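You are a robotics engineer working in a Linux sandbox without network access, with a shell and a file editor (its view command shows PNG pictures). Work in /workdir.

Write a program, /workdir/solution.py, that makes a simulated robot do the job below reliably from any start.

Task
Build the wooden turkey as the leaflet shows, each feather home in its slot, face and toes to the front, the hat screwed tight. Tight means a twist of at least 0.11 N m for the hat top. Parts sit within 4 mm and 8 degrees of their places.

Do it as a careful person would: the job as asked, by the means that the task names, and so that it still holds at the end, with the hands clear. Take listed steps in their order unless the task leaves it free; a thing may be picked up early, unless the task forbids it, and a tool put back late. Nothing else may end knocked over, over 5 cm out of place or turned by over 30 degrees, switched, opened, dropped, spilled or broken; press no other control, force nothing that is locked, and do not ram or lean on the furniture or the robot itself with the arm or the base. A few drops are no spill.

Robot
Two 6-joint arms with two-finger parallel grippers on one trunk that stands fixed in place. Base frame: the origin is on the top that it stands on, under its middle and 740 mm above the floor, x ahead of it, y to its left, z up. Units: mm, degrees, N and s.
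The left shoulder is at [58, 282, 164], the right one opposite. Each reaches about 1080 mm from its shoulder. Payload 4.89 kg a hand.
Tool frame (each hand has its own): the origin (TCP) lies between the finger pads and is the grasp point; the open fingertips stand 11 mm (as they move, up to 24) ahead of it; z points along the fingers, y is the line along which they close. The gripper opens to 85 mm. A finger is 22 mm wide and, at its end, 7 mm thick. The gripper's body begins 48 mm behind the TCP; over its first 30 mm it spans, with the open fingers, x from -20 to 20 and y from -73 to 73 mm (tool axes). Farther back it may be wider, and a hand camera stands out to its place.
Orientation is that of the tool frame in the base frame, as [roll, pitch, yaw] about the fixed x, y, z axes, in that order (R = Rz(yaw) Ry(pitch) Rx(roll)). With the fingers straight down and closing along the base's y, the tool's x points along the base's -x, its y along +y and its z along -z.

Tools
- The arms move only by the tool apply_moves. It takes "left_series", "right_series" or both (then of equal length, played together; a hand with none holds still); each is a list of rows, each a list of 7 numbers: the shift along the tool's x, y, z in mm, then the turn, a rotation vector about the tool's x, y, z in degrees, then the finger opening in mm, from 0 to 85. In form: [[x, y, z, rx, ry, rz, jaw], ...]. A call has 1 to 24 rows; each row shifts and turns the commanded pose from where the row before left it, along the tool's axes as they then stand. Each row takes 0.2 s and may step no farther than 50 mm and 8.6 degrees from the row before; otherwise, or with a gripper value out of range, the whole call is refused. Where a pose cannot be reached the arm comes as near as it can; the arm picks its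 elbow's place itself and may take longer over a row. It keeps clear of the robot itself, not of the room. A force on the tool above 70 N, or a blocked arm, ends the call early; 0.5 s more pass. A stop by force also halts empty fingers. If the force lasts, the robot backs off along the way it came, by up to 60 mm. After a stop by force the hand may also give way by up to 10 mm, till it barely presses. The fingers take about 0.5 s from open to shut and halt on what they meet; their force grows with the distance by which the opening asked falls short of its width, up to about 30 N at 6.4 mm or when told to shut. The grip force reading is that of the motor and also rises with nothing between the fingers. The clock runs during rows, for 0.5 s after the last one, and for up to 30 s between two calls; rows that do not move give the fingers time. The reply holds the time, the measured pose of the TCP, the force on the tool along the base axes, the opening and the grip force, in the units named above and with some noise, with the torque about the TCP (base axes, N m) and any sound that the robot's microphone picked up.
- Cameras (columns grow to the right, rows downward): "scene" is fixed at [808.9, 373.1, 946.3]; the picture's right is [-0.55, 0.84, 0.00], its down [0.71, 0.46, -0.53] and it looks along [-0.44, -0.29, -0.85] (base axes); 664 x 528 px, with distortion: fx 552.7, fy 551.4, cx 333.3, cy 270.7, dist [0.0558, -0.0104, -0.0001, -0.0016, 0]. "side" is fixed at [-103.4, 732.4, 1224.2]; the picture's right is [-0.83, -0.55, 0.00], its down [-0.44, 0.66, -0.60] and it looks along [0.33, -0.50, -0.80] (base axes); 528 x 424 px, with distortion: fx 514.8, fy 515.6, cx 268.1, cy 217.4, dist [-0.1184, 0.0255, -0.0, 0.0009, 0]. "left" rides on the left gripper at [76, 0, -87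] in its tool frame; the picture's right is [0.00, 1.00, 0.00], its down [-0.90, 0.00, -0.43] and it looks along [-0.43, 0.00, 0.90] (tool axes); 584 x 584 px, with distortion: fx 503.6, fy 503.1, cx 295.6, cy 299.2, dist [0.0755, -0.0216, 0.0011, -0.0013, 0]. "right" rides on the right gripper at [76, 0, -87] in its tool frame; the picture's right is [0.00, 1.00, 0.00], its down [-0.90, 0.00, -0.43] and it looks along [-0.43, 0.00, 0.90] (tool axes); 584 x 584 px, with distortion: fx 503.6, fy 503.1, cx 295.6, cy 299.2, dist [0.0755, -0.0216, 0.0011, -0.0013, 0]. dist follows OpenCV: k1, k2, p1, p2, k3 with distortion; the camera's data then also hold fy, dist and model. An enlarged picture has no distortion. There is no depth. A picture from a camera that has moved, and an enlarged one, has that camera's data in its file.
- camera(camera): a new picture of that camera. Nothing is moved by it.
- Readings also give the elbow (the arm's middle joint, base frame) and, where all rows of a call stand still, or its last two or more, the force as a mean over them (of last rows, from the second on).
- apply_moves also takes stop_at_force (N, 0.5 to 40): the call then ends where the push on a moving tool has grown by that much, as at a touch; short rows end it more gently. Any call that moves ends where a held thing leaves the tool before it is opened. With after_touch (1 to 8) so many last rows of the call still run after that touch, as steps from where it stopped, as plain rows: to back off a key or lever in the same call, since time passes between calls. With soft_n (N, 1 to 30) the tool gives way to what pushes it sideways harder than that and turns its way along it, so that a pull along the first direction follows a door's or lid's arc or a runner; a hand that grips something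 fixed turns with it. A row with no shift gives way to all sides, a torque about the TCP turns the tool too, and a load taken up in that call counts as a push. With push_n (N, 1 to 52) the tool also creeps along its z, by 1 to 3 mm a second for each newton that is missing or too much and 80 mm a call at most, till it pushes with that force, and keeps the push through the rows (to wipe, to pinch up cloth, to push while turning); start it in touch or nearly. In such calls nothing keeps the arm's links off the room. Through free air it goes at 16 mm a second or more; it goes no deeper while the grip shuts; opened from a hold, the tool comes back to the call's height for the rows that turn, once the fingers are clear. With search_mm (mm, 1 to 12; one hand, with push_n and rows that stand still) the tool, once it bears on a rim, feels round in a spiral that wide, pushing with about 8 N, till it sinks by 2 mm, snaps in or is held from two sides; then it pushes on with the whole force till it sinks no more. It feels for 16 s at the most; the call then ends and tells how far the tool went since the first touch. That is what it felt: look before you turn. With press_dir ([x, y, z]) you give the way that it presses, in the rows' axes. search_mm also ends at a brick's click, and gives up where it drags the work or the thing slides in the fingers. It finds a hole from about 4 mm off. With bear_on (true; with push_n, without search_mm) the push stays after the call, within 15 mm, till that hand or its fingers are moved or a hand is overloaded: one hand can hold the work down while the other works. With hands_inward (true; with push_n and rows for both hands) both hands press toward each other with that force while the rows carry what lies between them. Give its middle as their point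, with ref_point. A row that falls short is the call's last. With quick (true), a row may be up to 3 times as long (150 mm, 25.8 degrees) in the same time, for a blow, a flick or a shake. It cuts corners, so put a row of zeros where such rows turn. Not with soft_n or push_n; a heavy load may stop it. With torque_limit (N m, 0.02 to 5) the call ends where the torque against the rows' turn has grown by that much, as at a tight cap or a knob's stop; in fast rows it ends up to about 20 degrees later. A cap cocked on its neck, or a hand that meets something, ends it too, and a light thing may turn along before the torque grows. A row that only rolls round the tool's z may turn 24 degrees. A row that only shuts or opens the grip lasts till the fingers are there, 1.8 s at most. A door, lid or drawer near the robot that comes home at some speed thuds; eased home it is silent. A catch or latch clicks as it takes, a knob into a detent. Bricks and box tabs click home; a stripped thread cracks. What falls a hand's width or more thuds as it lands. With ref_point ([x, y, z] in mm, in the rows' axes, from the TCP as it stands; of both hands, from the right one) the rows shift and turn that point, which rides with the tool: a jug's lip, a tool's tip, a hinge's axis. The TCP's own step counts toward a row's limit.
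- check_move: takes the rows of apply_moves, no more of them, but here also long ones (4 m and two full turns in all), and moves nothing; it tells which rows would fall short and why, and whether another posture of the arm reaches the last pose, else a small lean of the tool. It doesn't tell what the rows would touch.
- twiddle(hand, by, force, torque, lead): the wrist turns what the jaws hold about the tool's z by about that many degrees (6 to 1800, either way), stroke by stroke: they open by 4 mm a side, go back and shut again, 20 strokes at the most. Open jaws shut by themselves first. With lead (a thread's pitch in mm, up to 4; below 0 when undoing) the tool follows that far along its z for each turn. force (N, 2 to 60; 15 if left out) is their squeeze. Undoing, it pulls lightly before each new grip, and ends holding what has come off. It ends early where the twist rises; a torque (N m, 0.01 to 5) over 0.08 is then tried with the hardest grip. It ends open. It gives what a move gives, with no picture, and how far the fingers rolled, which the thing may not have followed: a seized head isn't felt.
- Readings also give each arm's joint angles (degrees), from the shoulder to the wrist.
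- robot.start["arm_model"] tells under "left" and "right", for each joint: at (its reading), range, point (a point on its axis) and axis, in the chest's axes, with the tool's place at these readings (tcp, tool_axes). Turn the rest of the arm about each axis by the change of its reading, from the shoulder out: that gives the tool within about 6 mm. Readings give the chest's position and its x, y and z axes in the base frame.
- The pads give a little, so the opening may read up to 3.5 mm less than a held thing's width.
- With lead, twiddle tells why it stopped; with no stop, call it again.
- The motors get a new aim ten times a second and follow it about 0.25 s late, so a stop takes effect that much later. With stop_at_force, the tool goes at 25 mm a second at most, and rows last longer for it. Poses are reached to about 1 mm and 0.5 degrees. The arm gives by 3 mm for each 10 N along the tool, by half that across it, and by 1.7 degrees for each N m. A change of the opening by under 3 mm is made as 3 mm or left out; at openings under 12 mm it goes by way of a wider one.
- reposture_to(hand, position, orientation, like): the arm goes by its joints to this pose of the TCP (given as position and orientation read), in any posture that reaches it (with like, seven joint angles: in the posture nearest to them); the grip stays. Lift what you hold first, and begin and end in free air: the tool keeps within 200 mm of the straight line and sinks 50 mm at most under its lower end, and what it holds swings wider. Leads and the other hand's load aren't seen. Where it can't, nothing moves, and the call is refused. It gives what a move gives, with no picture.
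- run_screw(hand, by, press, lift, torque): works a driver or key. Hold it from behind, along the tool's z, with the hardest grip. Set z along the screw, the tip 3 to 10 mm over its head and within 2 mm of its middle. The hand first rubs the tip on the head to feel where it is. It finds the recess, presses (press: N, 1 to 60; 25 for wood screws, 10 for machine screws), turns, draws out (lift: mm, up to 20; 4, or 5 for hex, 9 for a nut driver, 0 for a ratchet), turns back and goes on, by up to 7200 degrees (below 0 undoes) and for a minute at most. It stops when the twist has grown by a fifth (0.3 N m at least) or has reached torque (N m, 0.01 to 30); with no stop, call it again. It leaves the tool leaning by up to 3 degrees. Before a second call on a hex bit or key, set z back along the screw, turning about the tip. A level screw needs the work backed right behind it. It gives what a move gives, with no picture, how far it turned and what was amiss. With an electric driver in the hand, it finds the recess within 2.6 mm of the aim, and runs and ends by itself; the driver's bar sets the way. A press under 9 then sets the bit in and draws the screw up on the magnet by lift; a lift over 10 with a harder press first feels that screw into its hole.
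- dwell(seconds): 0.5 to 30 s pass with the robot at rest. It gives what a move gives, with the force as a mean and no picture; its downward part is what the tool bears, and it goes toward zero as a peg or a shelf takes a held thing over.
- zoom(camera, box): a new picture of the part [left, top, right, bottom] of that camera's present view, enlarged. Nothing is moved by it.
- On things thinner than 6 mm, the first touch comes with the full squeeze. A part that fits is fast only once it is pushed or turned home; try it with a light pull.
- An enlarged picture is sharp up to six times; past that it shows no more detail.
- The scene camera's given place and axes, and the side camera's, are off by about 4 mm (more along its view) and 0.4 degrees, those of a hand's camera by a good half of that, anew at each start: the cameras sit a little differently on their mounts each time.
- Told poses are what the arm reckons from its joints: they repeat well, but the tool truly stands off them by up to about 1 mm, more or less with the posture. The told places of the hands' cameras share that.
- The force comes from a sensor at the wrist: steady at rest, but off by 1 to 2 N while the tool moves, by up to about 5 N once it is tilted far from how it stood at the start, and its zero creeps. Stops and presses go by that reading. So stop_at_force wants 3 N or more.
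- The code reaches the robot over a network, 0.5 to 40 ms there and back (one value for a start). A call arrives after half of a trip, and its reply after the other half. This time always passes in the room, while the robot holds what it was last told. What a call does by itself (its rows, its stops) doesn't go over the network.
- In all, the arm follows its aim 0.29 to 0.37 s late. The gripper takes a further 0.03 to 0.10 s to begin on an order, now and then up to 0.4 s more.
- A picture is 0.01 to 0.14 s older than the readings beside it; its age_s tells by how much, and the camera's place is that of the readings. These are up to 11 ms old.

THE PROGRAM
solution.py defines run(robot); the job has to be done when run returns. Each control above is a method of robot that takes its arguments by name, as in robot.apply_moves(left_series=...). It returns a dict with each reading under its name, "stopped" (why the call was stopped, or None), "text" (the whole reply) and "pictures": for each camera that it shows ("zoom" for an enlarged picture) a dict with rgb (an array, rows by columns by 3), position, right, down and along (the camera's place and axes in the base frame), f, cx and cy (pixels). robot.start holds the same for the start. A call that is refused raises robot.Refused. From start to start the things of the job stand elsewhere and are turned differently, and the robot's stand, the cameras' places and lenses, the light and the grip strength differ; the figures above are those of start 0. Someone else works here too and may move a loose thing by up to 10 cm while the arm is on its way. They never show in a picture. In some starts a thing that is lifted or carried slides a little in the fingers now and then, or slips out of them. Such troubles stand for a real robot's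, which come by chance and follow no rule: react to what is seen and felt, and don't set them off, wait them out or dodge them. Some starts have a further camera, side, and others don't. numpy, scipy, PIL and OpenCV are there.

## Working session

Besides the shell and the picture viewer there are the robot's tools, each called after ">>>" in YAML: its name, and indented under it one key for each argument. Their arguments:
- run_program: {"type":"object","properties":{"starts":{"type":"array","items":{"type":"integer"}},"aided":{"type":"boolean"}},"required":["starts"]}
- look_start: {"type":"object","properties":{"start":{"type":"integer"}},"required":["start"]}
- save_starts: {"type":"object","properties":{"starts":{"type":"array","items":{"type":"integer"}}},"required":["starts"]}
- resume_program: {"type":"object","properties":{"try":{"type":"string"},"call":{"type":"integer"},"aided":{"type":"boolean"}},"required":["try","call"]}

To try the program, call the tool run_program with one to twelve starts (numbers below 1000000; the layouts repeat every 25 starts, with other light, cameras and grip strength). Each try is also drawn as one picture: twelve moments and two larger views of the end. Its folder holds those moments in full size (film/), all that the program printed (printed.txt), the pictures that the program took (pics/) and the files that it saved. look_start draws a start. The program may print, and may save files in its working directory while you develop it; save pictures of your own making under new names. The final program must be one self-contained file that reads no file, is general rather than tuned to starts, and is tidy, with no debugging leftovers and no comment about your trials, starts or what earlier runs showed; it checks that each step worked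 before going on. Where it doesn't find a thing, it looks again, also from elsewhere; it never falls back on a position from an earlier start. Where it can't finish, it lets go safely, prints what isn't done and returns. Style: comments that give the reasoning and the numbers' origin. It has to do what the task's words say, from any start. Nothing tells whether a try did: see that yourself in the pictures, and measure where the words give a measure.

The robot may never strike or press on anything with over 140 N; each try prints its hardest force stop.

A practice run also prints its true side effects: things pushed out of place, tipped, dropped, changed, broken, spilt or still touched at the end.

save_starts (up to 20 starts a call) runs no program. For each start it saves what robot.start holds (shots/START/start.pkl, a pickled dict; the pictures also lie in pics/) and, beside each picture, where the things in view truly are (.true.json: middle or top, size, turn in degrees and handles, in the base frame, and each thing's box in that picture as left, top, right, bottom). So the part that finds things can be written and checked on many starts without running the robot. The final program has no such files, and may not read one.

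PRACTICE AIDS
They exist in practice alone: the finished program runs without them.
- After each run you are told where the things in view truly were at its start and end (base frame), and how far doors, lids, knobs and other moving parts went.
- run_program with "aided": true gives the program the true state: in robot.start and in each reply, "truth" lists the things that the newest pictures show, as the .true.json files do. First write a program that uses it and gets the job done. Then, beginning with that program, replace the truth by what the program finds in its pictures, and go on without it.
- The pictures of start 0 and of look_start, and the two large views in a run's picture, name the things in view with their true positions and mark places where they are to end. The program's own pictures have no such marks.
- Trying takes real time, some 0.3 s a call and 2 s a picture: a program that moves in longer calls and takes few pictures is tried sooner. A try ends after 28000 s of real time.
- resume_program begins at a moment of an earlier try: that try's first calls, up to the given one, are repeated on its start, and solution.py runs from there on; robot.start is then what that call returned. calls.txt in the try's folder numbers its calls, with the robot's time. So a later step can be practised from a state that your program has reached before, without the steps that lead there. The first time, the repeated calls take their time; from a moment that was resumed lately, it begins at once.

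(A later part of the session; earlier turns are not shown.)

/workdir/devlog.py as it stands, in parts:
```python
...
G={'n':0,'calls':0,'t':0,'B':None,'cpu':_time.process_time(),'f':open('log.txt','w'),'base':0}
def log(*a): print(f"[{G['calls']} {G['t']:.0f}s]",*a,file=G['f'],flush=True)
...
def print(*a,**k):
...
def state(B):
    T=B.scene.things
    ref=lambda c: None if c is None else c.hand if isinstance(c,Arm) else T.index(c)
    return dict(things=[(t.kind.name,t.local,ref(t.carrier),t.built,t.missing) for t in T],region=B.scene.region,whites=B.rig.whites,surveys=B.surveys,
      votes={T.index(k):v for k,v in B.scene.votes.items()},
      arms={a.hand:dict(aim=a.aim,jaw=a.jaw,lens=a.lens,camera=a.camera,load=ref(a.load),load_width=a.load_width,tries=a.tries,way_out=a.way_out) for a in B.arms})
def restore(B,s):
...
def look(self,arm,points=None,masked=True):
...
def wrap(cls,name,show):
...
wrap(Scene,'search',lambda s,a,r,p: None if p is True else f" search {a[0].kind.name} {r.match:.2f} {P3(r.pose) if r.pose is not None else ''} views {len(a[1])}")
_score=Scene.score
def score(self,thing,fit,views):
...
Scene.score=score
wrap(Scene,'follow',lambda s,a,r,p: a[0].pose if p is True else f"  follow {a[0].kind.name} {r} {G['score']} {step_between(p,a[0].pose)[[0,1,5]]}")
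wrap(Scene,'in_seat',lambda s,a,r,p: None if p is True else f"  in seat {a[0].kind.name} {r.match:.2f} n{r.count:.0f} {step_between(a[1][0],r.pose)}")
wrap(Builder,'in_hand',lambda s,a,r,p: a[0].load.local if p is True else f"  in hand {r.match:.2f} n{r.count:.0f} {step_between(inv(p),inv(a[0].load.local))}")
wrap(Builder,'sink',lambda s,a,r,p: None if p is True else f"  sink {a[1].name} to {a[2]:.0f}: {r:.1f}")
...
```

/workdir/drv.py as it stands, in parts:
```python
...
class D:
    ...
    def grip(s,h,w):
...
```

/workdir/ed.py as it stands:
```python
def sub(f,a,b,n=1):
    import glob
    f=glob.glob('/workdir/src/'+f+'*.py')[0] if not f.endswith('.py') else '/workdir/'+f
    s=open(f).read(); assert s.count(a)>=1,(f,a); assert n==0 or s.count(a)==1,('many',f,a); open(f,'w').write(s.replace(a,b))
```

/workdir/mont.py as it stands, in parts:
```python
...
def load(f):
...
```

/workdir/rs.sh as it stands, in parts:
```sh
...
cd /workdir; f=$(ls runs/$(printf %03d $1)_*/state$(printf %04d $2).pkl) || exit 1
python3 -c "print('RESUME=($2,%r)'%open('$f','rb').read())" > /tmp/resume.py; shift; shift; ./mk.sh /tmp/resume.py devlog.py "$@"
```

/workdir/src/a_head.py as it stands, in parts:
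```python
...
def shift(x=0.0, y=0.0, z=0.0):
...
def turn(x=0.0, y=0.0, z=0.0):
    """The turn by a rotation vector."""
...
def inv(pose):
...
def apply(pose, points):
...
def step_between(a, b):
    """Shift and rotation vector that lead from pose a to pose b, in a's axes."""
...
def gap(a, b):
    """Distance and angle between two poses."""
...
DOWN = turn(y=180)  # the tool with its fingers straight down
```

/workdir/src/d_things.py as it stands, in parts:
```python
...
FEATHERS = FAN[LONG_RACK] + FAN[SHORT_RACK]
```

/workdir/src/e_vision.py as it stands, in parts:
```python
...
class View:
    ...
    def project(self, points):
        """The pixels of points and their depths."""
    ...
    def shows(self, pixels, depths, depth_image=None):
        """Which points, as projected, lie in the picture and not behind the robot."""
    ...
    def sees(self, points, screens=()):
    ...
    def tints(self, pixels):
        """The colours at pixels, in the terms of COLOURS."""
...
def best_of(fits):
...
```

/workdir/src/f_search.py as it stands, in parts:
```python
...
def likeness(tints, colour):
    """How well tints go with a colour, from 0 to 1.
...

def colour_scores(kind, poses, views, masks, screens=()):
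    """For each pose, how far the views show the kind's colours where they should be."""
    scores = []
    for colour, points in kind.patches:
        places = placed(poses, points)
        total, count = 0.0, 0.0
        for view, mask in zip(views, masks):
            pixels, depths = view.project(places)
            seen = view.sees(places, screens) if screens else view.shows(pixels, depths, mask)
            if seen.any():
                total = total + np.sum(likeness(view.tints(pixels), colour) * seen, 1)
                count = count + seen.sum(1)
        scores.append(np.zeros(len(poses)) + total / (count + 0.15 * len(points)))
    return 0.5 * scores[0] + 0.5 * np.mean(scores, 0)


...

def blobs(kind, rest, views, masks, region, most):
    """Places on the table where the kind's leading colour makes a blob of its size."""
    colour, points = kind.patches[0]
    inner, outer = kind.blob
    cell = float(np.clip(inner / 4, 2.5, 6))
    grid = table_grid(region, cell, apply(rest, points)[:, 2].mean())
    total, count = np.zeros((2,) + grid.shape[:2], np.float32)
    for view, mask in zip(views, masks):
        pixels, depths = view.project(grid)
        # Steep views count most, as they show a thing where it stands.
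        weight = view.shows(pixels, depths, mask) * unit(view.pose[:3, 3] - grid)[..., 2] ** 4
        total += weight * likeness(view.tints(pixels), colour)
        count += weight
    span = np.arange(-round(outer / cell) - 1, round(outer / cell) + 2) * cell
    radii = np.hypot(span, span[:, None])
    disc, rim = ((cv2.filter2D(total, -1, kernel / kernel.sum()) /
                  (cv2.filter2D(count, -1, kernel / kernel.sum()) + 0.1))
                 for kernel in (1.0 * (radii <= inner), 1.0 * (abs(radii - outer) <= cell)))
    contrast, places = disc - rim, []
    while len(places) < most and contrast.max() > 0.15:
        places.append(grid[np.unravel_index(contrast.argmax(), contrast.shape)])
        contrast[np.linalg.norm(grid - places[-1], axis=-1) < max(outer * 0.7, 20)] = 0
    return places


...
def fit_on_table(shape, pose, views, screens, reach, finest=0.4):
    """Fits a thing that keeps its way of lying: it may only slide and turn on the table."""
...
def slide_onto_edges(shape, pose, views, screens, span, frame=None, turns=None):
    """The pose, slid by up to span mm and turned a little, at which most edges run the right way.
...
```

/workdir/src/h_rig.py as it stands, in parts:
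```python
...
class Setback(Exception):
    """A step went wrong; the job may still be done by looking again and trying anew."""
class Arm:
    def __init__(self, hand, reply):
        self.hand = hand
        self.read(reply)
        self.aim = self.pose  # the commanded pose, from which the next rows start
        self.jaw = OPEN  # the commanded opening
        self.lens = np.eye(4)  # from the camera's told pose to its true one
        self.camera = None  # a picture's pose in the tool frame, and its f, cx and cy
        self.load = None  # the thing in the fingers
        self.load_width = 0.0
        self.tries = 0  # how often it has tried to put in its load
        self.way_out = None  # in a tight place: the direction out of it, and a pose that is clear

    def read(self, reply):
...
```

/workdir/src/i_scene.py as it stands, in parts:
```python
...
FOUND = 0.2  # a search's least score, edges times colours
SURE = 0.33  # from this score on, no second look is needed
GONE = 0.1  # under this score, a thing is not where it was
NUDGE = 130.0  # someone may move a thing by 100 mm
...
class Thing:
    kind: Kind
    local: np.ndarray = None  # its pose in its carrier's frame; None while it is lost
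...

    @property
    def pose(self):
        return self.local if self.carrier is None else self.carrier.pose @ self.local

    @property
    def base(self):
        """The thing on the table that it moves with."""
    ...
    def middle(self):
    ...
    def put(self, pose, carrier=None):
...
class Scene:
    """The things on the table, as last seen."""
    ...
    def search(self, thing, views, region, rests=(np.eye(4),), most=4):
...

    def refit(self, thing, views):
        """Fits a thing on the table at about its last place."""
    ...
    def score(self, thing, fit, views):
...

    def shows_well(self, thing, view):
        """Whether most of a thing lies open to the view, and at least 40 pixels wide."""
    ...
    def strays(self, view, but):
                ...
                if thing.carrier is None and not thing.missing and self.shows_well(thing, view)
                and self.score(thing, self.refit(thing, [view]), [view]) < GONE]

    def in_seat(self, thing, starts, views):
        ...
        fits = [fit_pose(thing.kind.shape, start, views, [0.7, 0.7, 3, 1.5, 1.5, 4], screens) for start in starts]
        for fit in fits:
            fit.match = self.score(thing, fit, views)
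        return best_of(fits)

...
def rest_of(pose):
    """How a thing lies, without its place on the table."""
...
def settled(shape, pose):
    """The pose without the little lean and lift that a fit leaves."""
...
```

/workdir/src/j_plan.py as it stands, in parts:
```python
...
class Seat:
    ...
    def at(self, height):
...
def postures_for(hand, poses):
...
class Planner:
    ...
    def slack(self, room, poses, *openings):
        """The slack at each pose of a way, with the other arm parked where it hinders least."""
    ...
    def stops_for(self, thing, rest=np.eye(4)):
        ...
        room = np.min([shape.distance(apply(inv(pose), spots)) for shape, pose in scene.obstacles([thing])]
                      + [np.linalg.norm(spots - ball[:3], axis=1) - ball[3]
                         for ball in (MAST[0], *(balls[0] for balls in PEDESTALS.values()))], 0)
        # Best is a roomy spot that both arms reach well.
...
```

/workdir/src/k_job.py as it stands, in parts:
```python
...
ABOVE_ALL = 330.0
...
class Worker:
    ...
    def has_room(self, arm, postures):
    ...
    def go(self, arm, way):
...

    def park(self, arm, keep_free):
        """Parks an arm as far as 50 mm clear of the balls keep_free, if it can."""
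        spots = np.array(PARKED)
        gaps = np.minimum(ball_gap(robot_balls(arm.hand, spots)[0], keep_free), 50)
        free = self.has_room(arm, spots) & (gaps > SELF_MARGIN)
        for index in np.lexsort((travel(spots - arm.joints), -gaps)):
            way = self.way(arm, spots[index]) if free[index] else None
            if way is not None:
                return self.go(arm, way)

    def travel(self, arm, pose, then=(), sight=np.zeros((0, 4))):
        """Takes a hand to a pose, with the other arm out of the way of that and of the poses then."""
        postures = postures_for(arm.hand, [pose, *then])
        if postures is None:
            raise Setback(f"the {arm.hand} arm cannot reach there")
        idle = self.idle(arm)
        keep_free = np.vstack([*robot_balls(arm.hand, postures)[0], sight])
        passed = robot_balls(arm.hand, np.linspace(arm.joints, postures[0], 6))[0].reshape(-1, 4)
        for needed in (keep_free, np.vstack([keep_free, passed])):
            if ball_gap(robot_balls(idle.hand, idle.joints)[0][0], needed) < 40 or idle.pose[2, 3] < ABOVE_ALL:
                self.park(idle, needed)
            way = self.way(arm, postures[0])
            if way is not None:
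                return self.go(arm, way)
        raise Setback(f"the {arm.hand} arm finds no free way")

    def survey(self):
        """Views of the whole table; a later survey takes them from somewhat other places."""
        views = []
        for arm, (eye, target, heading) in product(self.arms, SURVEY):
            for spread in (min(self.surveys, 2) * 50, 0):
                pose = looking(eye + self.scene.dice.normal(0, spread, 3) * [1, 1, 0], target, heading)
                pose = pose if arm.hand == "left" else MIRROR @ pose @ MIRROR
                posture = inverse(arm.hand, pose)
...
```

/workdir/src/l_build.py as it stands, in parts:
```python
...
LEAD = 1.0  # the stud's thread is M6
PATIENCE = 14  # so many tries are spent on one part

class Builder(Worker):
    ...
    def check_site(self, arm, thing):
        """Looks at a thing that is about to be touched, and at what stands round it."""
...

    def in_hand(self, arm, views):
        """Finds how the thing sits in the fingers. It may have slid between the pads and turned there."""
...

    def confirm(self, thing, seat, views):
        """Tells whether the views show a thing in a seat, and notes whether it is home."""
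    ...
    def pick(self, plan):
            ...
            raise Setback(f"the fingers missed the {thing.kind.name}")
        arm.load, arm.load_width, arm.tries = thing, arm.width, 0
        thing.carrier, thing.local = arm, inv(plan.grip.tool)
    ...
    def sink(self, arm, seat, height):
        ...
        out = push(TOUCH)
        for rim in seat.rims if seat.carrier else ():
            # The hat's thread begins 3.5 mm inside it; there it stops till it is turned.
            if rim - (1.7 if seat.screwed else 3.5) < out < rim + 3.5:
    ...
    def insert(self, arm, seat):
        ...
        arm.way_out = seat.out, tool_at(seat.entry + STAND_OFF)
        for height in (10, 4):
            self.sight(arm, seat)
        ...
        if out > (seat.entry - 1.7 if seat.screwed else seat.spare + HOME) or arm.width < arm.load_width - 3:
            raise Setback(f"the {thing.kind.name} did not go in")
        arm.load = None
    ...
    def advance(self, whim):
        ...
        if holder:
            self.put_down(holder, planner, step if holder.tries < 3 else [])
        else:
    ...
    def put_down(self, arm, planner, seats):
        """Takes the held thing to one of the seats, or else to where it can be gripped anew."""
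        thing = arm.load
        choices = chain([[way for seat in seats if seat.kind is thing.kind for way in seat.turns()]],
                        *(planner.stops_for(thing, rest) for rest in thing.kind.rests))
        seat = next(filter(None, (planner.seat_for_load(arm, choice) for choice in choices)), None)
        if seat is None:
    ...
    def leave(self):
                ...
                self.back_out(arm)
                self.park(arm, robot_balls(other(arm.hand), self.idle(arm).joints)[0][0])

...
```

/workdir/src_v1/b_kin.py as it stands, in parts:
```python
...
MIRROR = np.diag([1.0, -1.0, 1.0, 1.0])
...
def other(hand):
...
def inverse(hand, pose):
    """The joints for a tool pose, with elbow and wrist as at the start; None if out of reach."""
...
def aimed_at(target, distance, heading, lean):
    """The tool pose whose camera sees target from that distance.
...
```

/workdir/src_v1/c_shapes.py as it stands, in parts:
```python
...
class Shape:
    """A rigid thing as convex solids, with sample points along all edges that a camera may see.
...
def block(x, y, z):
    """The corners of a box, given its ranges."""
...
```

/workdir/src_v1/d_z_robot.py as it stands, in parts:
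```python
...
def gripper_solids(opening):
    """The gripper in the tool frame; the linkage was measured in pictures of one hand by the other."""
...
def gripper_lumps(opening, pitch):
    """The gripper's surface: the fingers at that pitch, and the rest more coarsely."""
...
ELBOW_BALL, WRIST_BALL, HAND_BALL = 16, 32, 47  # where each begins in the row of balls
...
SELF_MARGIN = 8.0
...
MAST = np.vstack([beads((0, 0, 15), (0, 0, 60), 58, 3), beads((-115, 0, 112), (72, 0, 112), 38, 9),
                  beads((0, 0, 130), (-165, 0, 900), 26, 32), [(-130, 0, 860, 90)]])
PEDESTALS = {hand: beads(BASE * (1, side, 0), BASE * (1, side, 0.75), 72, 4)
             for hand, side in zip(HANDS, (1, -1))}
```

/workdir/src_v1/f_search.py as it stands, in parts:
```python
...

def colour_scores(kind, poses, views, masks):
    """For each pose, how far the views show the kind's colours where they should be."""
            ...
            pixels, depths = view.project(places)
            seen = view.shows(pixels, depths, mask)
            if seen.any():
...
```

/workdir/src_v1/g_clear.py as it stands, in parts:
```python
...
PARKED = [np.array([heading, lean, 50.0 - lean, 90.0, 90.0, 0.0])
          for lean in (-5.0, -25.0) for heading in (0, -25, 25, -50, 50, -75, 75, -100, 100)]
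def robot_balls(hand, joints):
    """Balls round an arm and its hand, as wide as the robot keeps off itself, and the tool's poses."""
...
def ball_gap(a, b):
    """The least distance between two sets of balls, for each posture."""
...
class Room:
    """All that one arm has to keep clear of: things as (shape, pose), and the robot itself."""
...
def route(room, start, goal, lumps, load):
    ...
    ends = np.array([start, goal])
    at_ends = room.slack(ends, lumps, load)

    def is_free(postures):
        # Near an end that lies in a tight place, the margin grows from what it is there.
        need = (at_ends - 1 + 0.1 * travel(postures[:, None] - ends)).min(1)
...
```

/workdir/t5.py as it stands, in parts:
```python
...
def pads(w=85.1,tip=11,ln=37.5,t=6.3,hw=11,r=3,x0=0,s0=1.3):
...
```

View /workdir/v/a.png

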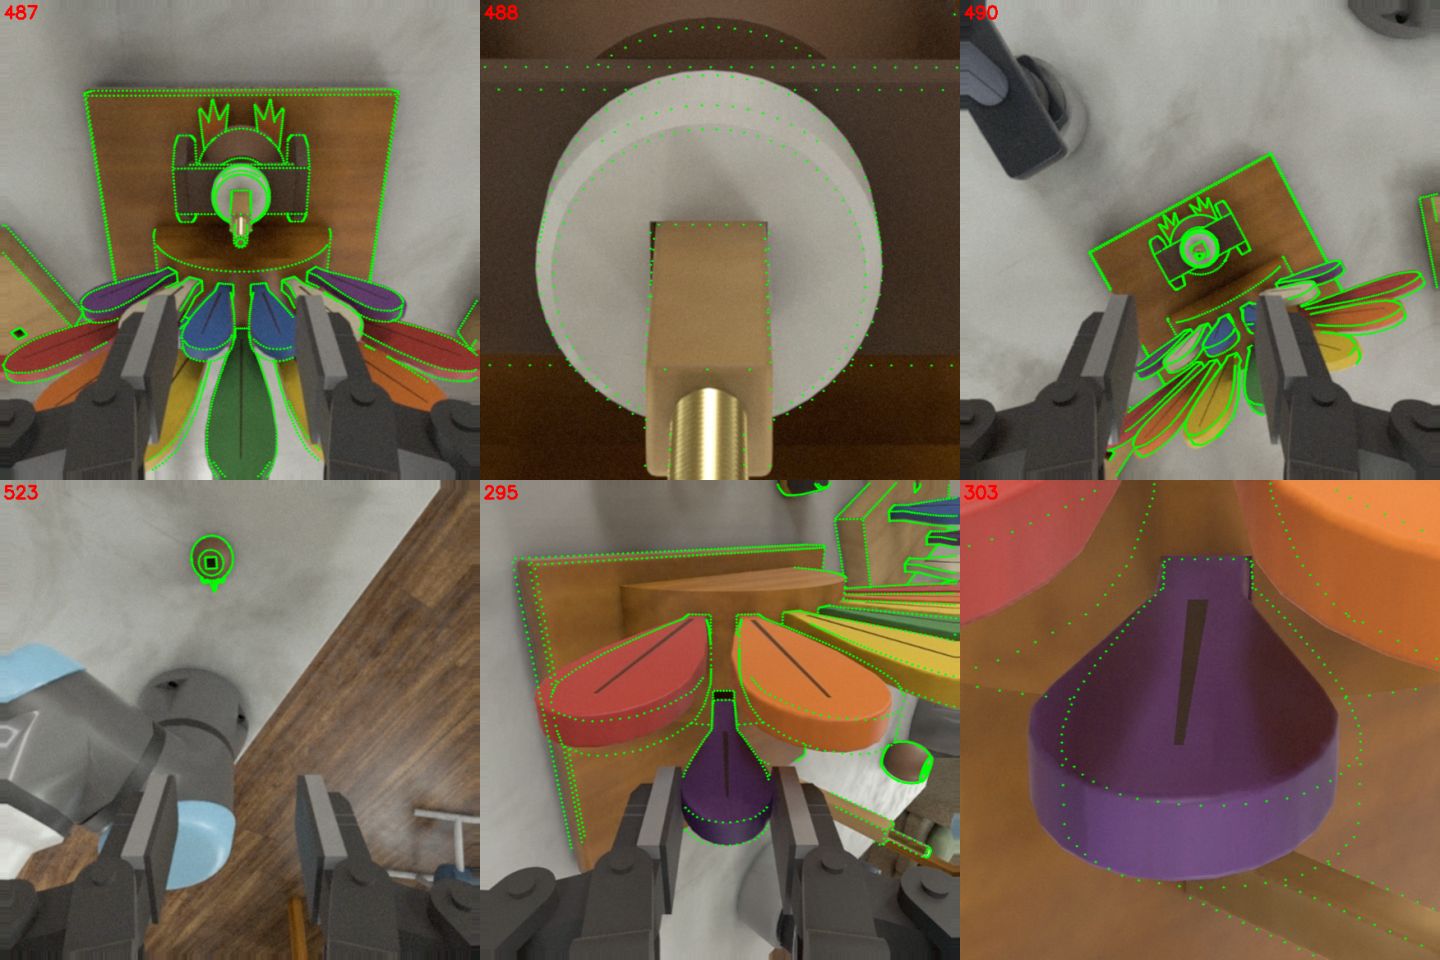

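```bash
cd /workdir && python3 - <<'E'
from ed import sub
sub('f_','def colour_scores(kind, poses, views, masks, screens=()):','def colour_scores(kind, poses, views, masks):')
sub('f_','seen = view.sees(places, screens) if screens else view.shows(pixels, depths, mask)','seen = view.shows(pixels, depths, mask)')
sub('f_','''    contrast, places = disc - rim, []
''','''    contrast, places = disc - rim, []
    contrast[off_robot(grid) < inner] = 0
''')
sub('f_','''def blobs(kind''','''def off_robot(spots):
    """How far spots on the table lie from the feet of the robot's mast and arms."""
    return np.min([np.linalg.norm(spots[..., :2] - ball[:2], axis=-1) - ball[3] - 10
                   for ball in (MAST[0], *(balls[0] for balls in PEDESTALS.values()))], 0)


def blobs(kind''')
sub('j_','''                      + [np.linalg.norm(spots - ball[:3], axis=1) - ball[3]
                         for ball in (MAST[0], *(balls[0] for balls in PEDESTALS.values()))], 0)''','''                      + [off_robot(spots)], 0)''')
s=open('src/i_scene.py').read()
a=s.index('    def refit(self'); b=s.index('    def shows_well')
s=s[:a]+'''    def scored(self, thing, fit, views):
        """The fit with a match that takes in the colours; shade from the hand makes these the weaker sign."""
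        screens, total, count = self.screens([thing]), 0.0, 0.15
        for view, (colour, points) in product(views, thing.kind.patches):
            places = apply(fit.pose, points)
            seen = view.sees(places, screens)
            total += np.mean(likeness(view.tints(view.project(places)[0]), colour) * seen)
            count += seen.mean()
        return replace(fit, match=fit.match * fit.count / (fit.count + 15) * math.sqrt(total / count))

    def refit(self, thing, pose, views):
        """Fits a thing on the table at about that pose."""
        shape, screens = thing.kind.shape, self.screens([thing])
        pose = settled(shape, pose)
        fit = fit_on_table(shape, pose, views, screens, 3.0)
        if fit.match < 0.6:
            slid = slide_onto_edges(shape, pose, views, screens, 12.0)
            fit = best_of([fit, fit_on_table(shape, slid, views, screens, 3.0)])
        if thing.kind.period == 1 and pose[2, 2] > 0.99:  # a round thing shows no turn
            fit.pose[:3, :3] = thing.pose[:3, :3]
        return self.scored(thing, fit, views)

    def follow(self, thing, views):
        """Updates a thing on the table, also if it has been moved. Tells whether the views show it."""
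        fit = self.refit(thing, thing.pose, views)
        if fit.match < STEADY:
            moved = self.search(thing, views, thing.middle[:2] + [[-NUDGE], [NUDGE]], [rest_of(thing.pose)])
            moved = self.refit(thing, moved.pose, views) if moved.match > FOUND else moved
            fit = moved if moved.match > 1.15 * fit.match else fit
        if fit.match > FOUND:
            thing.put(settled(thing.kind.shape, fit.pose))
        return fit.match > FOUND

'''+s[b:]
s=s.replace("self.score(thing, self.refit(thing, [view]), [view]) < GONE","self.refit(thing, thing.pose, [view]).match < GONE")
s=s.replace('''        for fit in fits:
            fit.match = self.score(thing, fit, views)
        return best_of(fits)''','''        return best_of(self.scored(thing, fit, views) for fit in fits)''')
s=s.replace('''GONE = 0.1 ''','''STEADY = 0.42  # a thing that has slid along one of its sides may score nearly this at its old place
GONE = 0.1 ''')
open('src/i_scene.py','w').write(s)
sub('g_','''    at_ends = room.slack(ends, lumps, load)
''','''    at_ends = room.slack(ends, lumps, load)
    if at_ends[1] < 0:
        return None
''')
s=open('src/k_job.py').read()
a=s.index('    def park(self'); b=s.index('    def survey')
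s=s[:a]+'''    def park(self, arm, keep_free):
        """Parks an arm up to 50 mm clear of the balls keep_free. Tells whether that worked."""
        spots = np.array(PARKED)
        gaps = np.minimum(ball_gap(robot_balls(arm.hand, spots)[0], keep_free), 50)
        free = self.has_room(arm, spots) & (gaps > SELF_MARGIN)
        # An arm that is turned toward the middle is soon in the way again.
        for index in np.lexsort((travel(spots - arm.joints) + 15 * np.maximum(spots[:, 0], 0), -gaps)):
            way = self.way(arm, spots[index]) if free[index] else None
            if way is not None:
                self.go(arm, way)
                return True
        return False

    def travel(self, arm, pose, then=(), sight=np.zeros((0, 4))):
        """Takes a hand to a pose, with the other arm out of the way of that and of the poses then."""
        postures = postures_for(arm.hand, [pose, *then])
        if postures is None:
            raise Setback(f"the {arm.hand} arm cannot reach there")
        idle = self.idle(arm)
        keep_free = np.vstack([*robot_balls(arm.hand, postures)[0], sight])
        for attempt in range(3):
            if attempt == 2:  # the arms may each stand in the other's way
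                self.park(arm, robot_balls(idle.hand, np.array([idle.joints, *PARKED[:5]]))[0].reshape(-1, 4))
            passed = robot_balls(arm.hand, np.linspace(arm.joints, postures[0], 6))[0].reshape(-1, 4)
            for needed in [np.vstack([keep_free, passed])] * (attempt > 0) + [keep_free]:
                if (ball_gap(idle.balls, needed) > 40 and idle.pose[2, 3] > ABOVE_ALL) or self.park(idle, needed):
                    break
            way = self.way(arm, postures[0]) if ball_gap(idle.balls, keep_free) > SELF_MARGIN else None
            if way is not None:
                return self.go(arm, way)
        raise Setback(f"the {arm.hand} arm finds no free way")

'''+s[b:]
open('src/k_job.py','w').write(s)
sub('h_','''    @property
    def opening(self):''','''    @property
    def balls(self):
        return robot_balls(self.hand, self.joints)[0][0]

    @property
    def opening(self):''')
sub('l_','self.park(arm, robot_balls(other(arm.hand), self.idle(arm).joints)[0][0])','self.park(arm, self.idle(arm).balls)')
s=open('src/l_build.py').read()
a=s.index('    def in_hand(self'); b=s.index('    def confirm')
s=s[:a]+'''    def show(self, arm):
        """Lets the other hand look from the side at how a thing has slid and turned between the pads."""
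        thing, viewer = arm.load, self.idle(arm)
        flip = np.eye(4) if arm.hand == "left" else MIRROR
        self.travel(arm, flip @ SHOWING @ flip)
        self.travel(viewer, flip @ aimed_at(apply(SHOWING, [0, 0, 40]), 270, 90, 70) @ flip)
        fingers = Shape(gripper_solids(arm.opening)[:4])
        nearby = np.vstack([thing.corners, apply(arm.pose, block((-30, 30), (0,), (-25, 45)))])
        views = [self.rig.look(viewer, nearby, masked=False)]
        # With the fingers measured in the same picture, the errors of the two arms cancel.
        tool = fit_pose(fingers, arm.pose, views, [1.5, 0.1, 1.5, 0.1, 0.3, 0.1], [(thing.kind.shape, thing.pose)]).pose
        shape, screens = thing.kind.shape, [(fingers, tool)]
        starts = [tool @ thing.local] + [
            slide_onto_edges(shape, tool @ thing.local, views, screens, 15, tool @ turn(x=90), range(low, low + 30, 3))
            for low in (-45, -15, 15)]
        fit = best_of(fit_pose(shape, start, views, [4, 0.05, 4, 0.1, 6, 0.1], screens, frame=tool) for start in starts)
        if fit.match > 0.3:
            thing.local = inv(tool) @ fit.pose
        arm.unsure = False

    def sight(self, arm, seat):
        """Measures the held thing and its seat in the same pictures, so that the camera's errors cancel."""
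        thing, carrier = arm.load, seat.carrier
        views = self.check_site(arm, carrier) if carrier else [self.rig.look(arm)]
        mouth = apply(seat.at(seat.entry), thing.kind.shape.middle * [1, 1, 0] + block((-25, 25), (-25, 25), (0,)))
        views.append(self.rig.look(arm, np.vstack([thing.corners, mouth])))
        # One camera tells badly how far off a thing is and how it leans, so these are taken from the grip.
        doubt = [0.6, 0.5, 0.05, 0.6, 0.1, 0.7] if thing.kind in FEATHERS else [2, 0.5, 0.01, 0.05, 0.05, 3]
        fit = fit_pose(thing.kind.shape, thing.pose, views, doubt, self.scene.screens([thing]), 3.0, 0.2, arm.pose)
        if arm.tries == 1 and (fit.match < 0.35 or gap(fit.pose, thing.pose)[0] > 3.5):
            arm.unsure = True
            raise Setback(f"the {thing.kind.name} has shifted in the fingers")
        thing.put(fit.pose, arm)
        if carrier:
            fit = fit_pose(carrier.kind.shape, carrier.pose, views, [3, 3, 0.3, 0.1, 0.1, 1.5],
                           self.scene.screens([carrier]), 2.5, 0.2)
            carrier.put(fit.pose)

'''+s[b:]
s=s.replace('''PATIENCE = 14 ''','''SHOWING = shift(440, 110, 470) @ DOWN  # where the left hand holds a thing up to the right one's camera
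PATIENCE = 14 ''')
s=s.replace('''        for rim in seat.rims if seat.carrier else ():
''','''        # A feather would turn in the fingers rather than slide over the rim.
        for rim in seat.rims if seat.name and seat.kind not in FEATHERS else ():
''')
s=s.replace("for height in (10, 4):","for height in (12, 9):")
s=s.replace('''            raise Setback(f"the {thing.kind.name} did not go in")''','''            arm.unsure = True
            raise Setback(f"the {thing.kind.name} did not go in")''')
s=s.replace('''        thing = arm.load
        choices =''','''        thing = arm.load
        if arm.unsure:
            self.show(arm)
        choices =''')
s=s.replace("arm.load, arm.load_width, arm.tries = thing, arm.width, 0","arm.load, arm.load_width, arm.tries, arm.unsure = thing, arm.width, 0, False")
s=s.replace("holder.tries < 3","holder.tries < 4")
open('src/l_build.py','w').write(s)
sub('h_','''        self.way_out = None''','''        self.unsure = False  # the load may not sit in the fingers as it was last measured
        self.way_out = None''')
s=open('devlog.py').read()
a=s.index('_score=Scene.score'); b=s.index("wrap(Scene,'follow'")
s=s[:a]+'''_scored=Scene.scored
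def scored(self,thing,fit,views):
    r=_scored(self,thing,fit,views); G['score']=f'{fit.match:.2f} n{fit.count:.0f} s{r.match:.2f}'; return r
Scene.scored=scored
_fit_pose=fit_pose
def fit_pose(shape,pose,views,doubt,screens=(),reach=4.0,finest=0.25,frame=None):
    r=_fit_pose(shape,pose,views,doubt,screens,reach,finest,frame)
    c=sys._getframe(1); c=c.f_back if c.f_code.co_name=='<genexpr>' else c
    if c.f_code.co_name in('sight','show'):
        F=pose if frame is None else frame
        log(f"  {c.f_code.co_name} {'thing' if frame is not None else 'other'} {r.match:.2f} n{r.count:.0f}",step_between(F,r.pose@inv(pose)@F),f'tip {gap(pose,r.pose)[0]:.1f}')
    return r
'''+s[b:]
s=s.replace("""wrap(Builder,'in_hand',lambda s,a,r,p: a[0].load.local if p is True else f"  in hand {r.match:.2f} n{r.count:.0f} {step_between(inv(p),inv(a[0].load.local))}")""","""wrap(Builder,'show',lambda s,a,r,p: a[0].load.local if p is True else f"  SHOWN {step_between(np.eye(4),a[0].load.local@inv(p))}")""")
s=s.replace("tries=a.tries,","tries=a.tries,unsure=a.unsure,")
open('devlog.py','w').write(s)
E
./mk.sh devlog.py; cat > t21.py <<'E'
from vw import *
qa=inverse('left',SHOWING); T=aimed_at(apply(SHOWING,[0,0,40]),270,90,70); qb=inverse('right',T); print(qa,qb,T[:3,3])
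print(ball_gap(robot_balls('left',qa)[0][0],robot_balls('right',qb)[0][0]), Room('right',[],qa).slack([qb],gripper_lumps(85,12)), (robot_balls('right',qb)[0][0][HAND_BALL-15:,2]-robot_balls('right',qb)[0][0][HAND_BALL-15:,3]).min())
print([ (s.min(0).round(),s.max(0).round()) for s in gripper_solids(8)[:4]])
E
python3 t21.py
```

```text
[23.35 -0.06 71.77 71.71 90.   23.35] [ 12.55  -8.42  86.52  90.14  46.83 -72.67] [440.   -28.53 513.56]
29.19256688412578 [21.19] 485.56175370830556
[(array([-11., -10., -13.]), array([11., -4., 24.])), (array([-11.,   4., -13.]), array([11., 10., 24.])), (array([ -8., -18., -20.]), array([ 8., -6., 18.])), (array([ -8.,   6., -20.]), array([ 8., 18., 18.]))]
```

```bash
cd /workdir && ls && wc -l src/* && cat mk.sh rs.sh lg.sh && cat src/a_head.py src/d_things.py
```

```text
devlog.py
dims.py
drv.py
drv2.py
dv.py
ed.py
kin.py
lg.sh
lib0.py
mk.sh
mont.py
ov.py
pics
pr.sh
rect.py
rs.sh
runs
shots
solution.py
src
src_v1
start0
t1.py
t10.py
t11.py
t12.py
t13.py
t14.py
t15.py
t16.py
t2.py
t20.py
t21.py
t3.py
t4.py
t5.py
t6.py
t7.py
t8.py
t9.py
v
vw.py
x1.py
x2.py
x3.py
    80 src/a_head.py
    97 src/b_kin.py
   111 src/c_shapes.py
   174 src/d_things.py
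   118 src/d_z_robot.py
   207 src/e_vision.py
   162 src/f_search.py
   135 src/g_clear.py
   176 src/h_rig.py
   166 src/i_scene.py
   274 src/j_plan.py
   138 src/k_job.py
   325 src/l_build.py
  2163 total
#!/bin/bash
cd /workdir; cat src/*.py "$@" > solution.py; python3 -m pyflakes solution.py 2>/dev/null | head; python3 -c "import ast;ast.parse(open('solution.py').read())"
#!/bin/bash
# rs.sh RUN CALL [extras]: solution that resumes from the state saved at that call
cd /workdir; f=$(ls runs/$(printf %03d $1)_*/state$(printf %04d $2).pkl) || exit 1
python3 -c "print('RESUME=($2,%r)'%open('$f','rb').read())" > /tmp/resume.py; shift; shift; ./mk.sh /tmp/resume.py devlog.py "$@"
#!/bin/bash
# lg.sh RUN [from] [to]: the log between two calls
awk -v a=${2:-0} -v b=${3:-99999} '{n=substr($1,2)+0} n>=a && n<=b' /workdir/runs/$(printf %03d $1)_*/log.txt | cut -c1-${W:-220}
"""Builds the wooden turkey."""
import math
from contextlib import suppress
from dataclasses import dataclass, replace
from functools import lru_cache
from itertools import chain, product, takewhile

import cv2
import numpy as np
from scipy.optimize import linear_sum_assignment
from scipy.sparse.csgraph import dijkstra
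from scipy.spatial import ConvexHull
from scipy.spatial.transform import Rotation


# ---------------------------------------------------------------- poses
# A pose is a 4 x 4 matrix; lengths are in mm and angles in degrees.

X, Y, Z = np.eye(3)


def shift(x=0.0, y=0.0, z=0.0):
    pose = np.eye(4)
    pose[:3, 3] = x, y, z
    return pose


def turn(x=0.0, y=0.0, z=0.0):
    """The turn by a rotation vector."""
    pose = np.eye(4)
    pose[:3, :3] = cv2.Rodrigues(np.radians([float(x), float(y), float(z)]))[0]
    return pose


def inv(pose):
    out = np.eye(4)
    out[:3, :3] = pose[:3, :3].T
    out[:3, 3] = -pose[:3, :3].T @ pose[:3, 3]
    return out


def apply(pose, points):
    return np.asarray(points, float) @ pose[:3, :3].T + pose[:3, 3]


def placed(poses, points):
    """The points under each of n poses: (n, points, 3)."""
    return np.asarray(points, float) @ poses[:, :3, :3].transpose(0, 2, 1) + poses[:, None, :3, 3]


def step_between(a, b):
    """Shift and rotation vector that lead from pose a to pose b, in a's axes."""
    rel = inv(a) @ b
    return np.r_[rel[:3, 3], Rotation.from_matrix(rel[:3, :3]).as_rotvec(degrees=True)]


def stepped(step):
    return shift(*step[:3]) @ turn(*step[3:])


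def gap(a, b):
    """Distance and angle between two poses."""
    step = step_between(a, b)
    return np.linalg.norm(step[:3]), np.linalg.norm(step[3:])


def on_table(x, y, yaw=0.0, z=0.0):
    return shift(x, y, z) @ turn(z=yaw)


def yaw_of(pose):
    return math.degrees(math.atan2(pose[1, 0], pose[0, 0]))


def unit(v):
    v = np.asarray(v, float)
    return v / np.maximum(np.linalg.norm(v, axis=-1, keepdims=True), 1e-9)


DOWN = turn(y=180)  # the tool with its fingers straight down


# ---------------------------------------------------------------- the kit
# All sizes were measured in enlarged pictures of the parts.

BASE_TOP, HUB_RADIUS, POST_Y, SHOULDER_TOP, STUD_TOP = 20.0, 70.0, -43.0, 142.0, 163.0
BACK_ROW, FRONT_ROW = 63.0, 27.0
QUILL, SLOT_DEPTH = 31.0, 22.0
RACK_TOP, RACK_FLOOR = 25.0, 7.0
HOLE = 10.8  # the square holes; the post is 10 mm wide


def slot_pose(row, angle):
    """A slot's mouth in the stand's frame (x across, y to the back); its z points out of it."""
    return shift(0, row, BASE_TOP) @ turn(y=angle) @ shift(z=HUB_RADIUS)


def stand_shape():
    base = np.vstack([block((-110, 110), (-90, 90), (1.5, BASE_TOP - 1.5)),
                      block((-108.5, 108.5), (-88.5, 88.5), (0, BASE_TOP))])
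    arc = [slot_pose(0, angle)[[0, 2], 3] for angle in range(-90, 91, 5)]
    post = block((-5, 5), (POST_Y - 5, POST_Y + 5), (BASE_TOP, SHOULDER_TOP))
    stud = lathed([(2.9, SHOULDER_TOP), (2.9, STUD_TOP - 1), (1.9, STUD_TOP)], 12) + [0, POST_Y, 0]
    slots = [opening(slot_pose(row, angle) @ shift(z=-0.1), 10.4, 8.4)
             for row, last in ((BACK_ROW, 54), (FRONT_ROW, 45)) for angle in range(-last, last + 1, 18)]
    return Shape([base, slab(arc, 1, (13, 77)), post, stud], slots, pitch=3.0)


def feather_shape(length, width):
    """Its origin is the quill's tip, z runs up the feather and y through it."""
    blade = [(5 + (width / 2 - 5) * wide if wide > 0 else 2, QUILL + (length - QUILL) * up)
             for up, wide in ((0.16, 0.32), (0.4, 0.71), (0.55, 0.91), (0.71, 1), (0.81, 0.96),
                              (0.9, 0.68), (0.97, 0.27), (1, 0))]
    quill = [(3.5, 0), (5, 1.5), (5, QUILL)]
    return Shape([slab(mirrored(half), 1, (-4, 4)) for half in (blade + quill[2:], quill)])


def rack_shape(length, places):
    holes = [opening(shift(x, y, RACK_TOP), 11, 9) for x, y in places]
    return Shape([block((-length / 2, length / 2), (-52, 52), (0, RACK_TOP))], holes, pitch=3.0)


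def square_holes(height, under=0.0):
    return [opening(shift(z=height), HOLE, HOLE), opening(shift(z=under) @ turn(x=180), HOLE, HOLE)]


# The parts for the post have their origin on the hole's axis in their lowest face, and
# their front toward -y, as they sit on the stand.

def feet_shape():
    pieces = [mirrored([(20, 16), (27, -12), (27.3, -16)])]
    for side in (-1, 1):
        pieces += [[(side * x, y) for x, y in piece] for piece in (
            [(12, -16), (27.3, -16), (28.3, -28), (10.5, -29)], [(23, -28), (28.3, -28), (28.8, -36.5)],
            [(16, -28.7), (23, -28.3), (20, -42.5)], [(10.5, -29), (16, -28.7), (9.2, -39.5)])]
    return Shape([slab(piece, 2, (0, 10)) for piece in pieces], square_holes(10), pitch=1.5)


def wings_shape():
    outline = mirrored([(14, 48), (24, 36), (27, 20), (20, 0)])
    plates = [slab(outline, 0, (side * 31, side * 39)) for side in (-1, 1)]
    return Shape([block((-31, 31), (-14, 14), (40, 48))] + plates, square_holes(48, 40))


def head_shape():
    beak = apply(shift(0, -18, 17) @ turn(x=90), lathed([(5.7, 0), (0.6, 15)], 8))
    eyes = [apply(shift(side * 7.7, -18, 26) @ turn(x=90), lathed([(4.4, -0.5), (4.4, 1.5), (2.5, 3.3)], 8))
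            for side in (-1, 1)]
    return Shape([lathed(barrel(21, 12, 36)), beak] + eyes, square_holes(36), pitch=1.5)


def on_card(spots):
    """Points of a card's print (to the right of its middle, up from its foot); it leans by 30."""
    return np.array([(up / 2, -right, 2 + 0.866 * up) for right, up in spots])


def card_shape(width, height):
    face = on_card([(right, up) for right in (-width / 2, width / 2) for up in (0, height)])
    return Shape([np.vstack([face, face + [2, 0, -1]])], pitch=6.0)


# Colours are logarithms relative to the grey table top: brightness, red over green and green
# over blue. They are means over many pictures, in which the table stands for white.
COLOURS = {
    "oak": (-0.68, 0.40, 0.54), "pine": (-0.50, 0.23, 0.37), "brown": (-0.79, 0.29, 0.20),
    "dark brown": (-0.90, 0.18, 0.11), "black": (-1.08, 0.01, -0.02), "white": (0.08, 0.03, 0.03),
    "hole": (-1.2, 0.03, 0.05), "beak": (-0.45, 0.16, 0.62), "feet": (-0.54, 0.65, 0.65),
    "paper": (0.12, 0.02, 0.03), "printed oak": (-1.0, 0.37, 0.31), "printed pine": (-0.25, 0.19, 0.22),
    "red": (-0.65, 0.90, 0.08), "orange": (-0.41, 0.62, 0.58), "yellow": (-0.30, 0.20, 1.03),
    "green": (-0.62, -0.42, 0.48), "purple": (-0.55, 0.35, -0.53), "cream": (0.08, 0.05, 0.12),
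    "blue": (-0.57, -0.28, -0.47)}


@dataclass(eq=False)
class Kind:
    """What a thing looks like."""
    name: str
    shape: Shape
    patches: list  # (colour, points that show it); the first one leads the search
    blob: tuple  # radii of a disc that this colour fills and of a ring that it leaves free
    period: int = 360  # it looks the same again after this turn about its z
    bulk: Shape = None  # the room that it takes, where that differs from its shape
    falls: tuple = (np.eye(4),)  # the turns in which it may come to lie on the table

    @property
    def rests(self):
        corners = np.vstack(self.shape.corners)
        return [shift(z=-apply(fall, corners)[:, 2].min()) @ fall for fall in self.falls]

    @property
    def colour(self):
        return self.patches[0][0]


def plain_kind(name, shape, colour, blob, period=360, extra=()):
    return Kind(name, shape, [(colour, shape.inner_points())] + list(extra), blob, period)


def card_kind(name, width, height, patches, blob):
    shape = card_shape(width, height)
    margin = [(side * (width / 2 - 5), up) for side in (-1, 1) for up in range(15, height, 30)]
    foot = block((0, 0.62 * height), (-width / 2, width / 2), (0, 3))  # under its struts
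    return Kind(name, shape, [(colour, on_card(spots)) for colour, spots in patches + [("paper", margin)]],
                blob, bulk=Shape([np.vstack([shape.corners[0], foot])], pitch=50.0))


LONG_PLACES = [(x, -32) for x in (-84, -28, 28, 84)] + [(x, 32) for x in (-56, 0, 56)]
SHORT_PLACES = [(x, -32) for x in (-60, -12, 36)] + [(x, 32) for x in (-36, 12, 60)]
LONG_SHAPE, SHORT_SHAPE = feather_shape(135, 36), feather_shape(88, 28)

STAND = plain_kind("stand", stand_shape(), "oak", (75, 150))
LONG_RACK = plain_kind("long rack", rack_shape(212, LONG_PLACES), "pine", (50, 120))
SHORT_RACK = plain_kind("short rack", rack_shape(164, SHORT_PLACES), "pine", (50, 100), 180)
LEAFLET = card_kind("leaflet", 420, 305, [
    ("printed oak", [(right, up) for right in (126, 138, 172, 182) for up in (23, 35, 46)]),
    ("printed oak", [(-180, 203), (-150, 197), (-125, 207), (-140, 228), (20, 26), (60, 20), (80, 30)]),
    ("printed pine", [(-185, 105), (-120, 110), (-130, 122), (-90, 105), (20, 105)])], (16, 50))
COLOUR_CARD = card_kind("colour card", 300, 225, [
    ("oak", [(-45, 18), (45, 18), (0, 15), (0, 35), (0, 62), (-30, 48), (30, 48)]),
    ("red", [(-110, 98), (110, 98), (-97, 88), (97, 88)]), ("green", [(0, 145), (0, 165)]),
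    ("yellow", [(-44, 152), (44, 152)]), ("blue", [(-15, 115), (15, 115)])], (20, 75))

FEET = plain_kind("feet", feet_shape(), "feet", (20, 42))
BODY = plain_kind("body", Shape([lathed(barrel(29, 18, 56))], square_holes(56)), "brown", (23, 40), 90)
WINGS = plain_kind("wings", wings_shape(), "dark brown", (22, 55), 180)
COLLAR = Kind("collar", Shape([lathed([(14.4, 0), (16, 2), (16, 12), (14.4, 14)])], square_holes(14), 1.5),
              [("hole", ring(2, 14, 4)), ("white", ring(11, 14, 12))], (4, 11), 90)
HEAD = plain_kind("head", head_shape(), "brown", (16, 31),
                  extra=[("beak", np.array([(0, -24, 17), (0, -27, 17)]))])
BRIM = plain_kind("brim", Shape([lathed([(26, 0), (26, 8)])], [(ring(4.3, 8, 12), Z), (ring(4.3, 0, 12), -Z)]),
                  "black", (22, 33), 1)
HAT = Kind("hat", Shape([lathed([(16, 0), (16, 9.7), (13.6, 26.8), (12.6, 27.8)])], pitch=1.5),
           [("black", lathed([(9, 16), (9, 24), (3, 22)], 8))], (11, 25), 1)
ON_SIDE, ON_HEAD = turn(x=90), turn(x=180)
BODY.falls += (ON_SIDE,)
COLLAR.falls += (ON_SIDE,)
WINGS.falls += ON_HEAD, turn(y=90), turn(x=71)  # 71: on the plates' lower edges
HEAD.falls += ON_HEAD, *(ON_SIDE @ turn(z=roll) for roll in range(50, 311, 37))  # it rolls till its beak touches
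HAT.falls += ON_HEAD, ON_SIDE
RACK_PLACES = {LONG_RACK: LONG_PLACES, SHORT_RACK: SHORT_PLACES}


def fan(size, shape, colours):
    # A feather has some 3 mm of play at its top, so the gripper may brush it.
    core = Shape([solid * [0.85, 0.1, 0.965] for solid in shape.corners], pitch=50.0)
    kinds = {colour: Kind(f"{size} {colour} feather", shape, [(colour, shape.inner_points())], (11, 42), 180,
                          core, (ON_SIDE,)) for colour in colours}
    return [kinds[colour] for colour in colours]


# Each rack's feathers from one end of their row to the other, as the colour card shows them.
FAN = {LONG_RACK: fan("long", LONG_SHAPE, ("red", "orange", "yellow", "green", "yellow", "orange", "red")),
       SHORT_RACK: fan("short", SHORT_SHAPE, ("purple", "cream", "blue", "blue", "cream", "purple"))}
FEATHERS = FAN[LONG_RACK] + FAN[SHORT_RACK]
```

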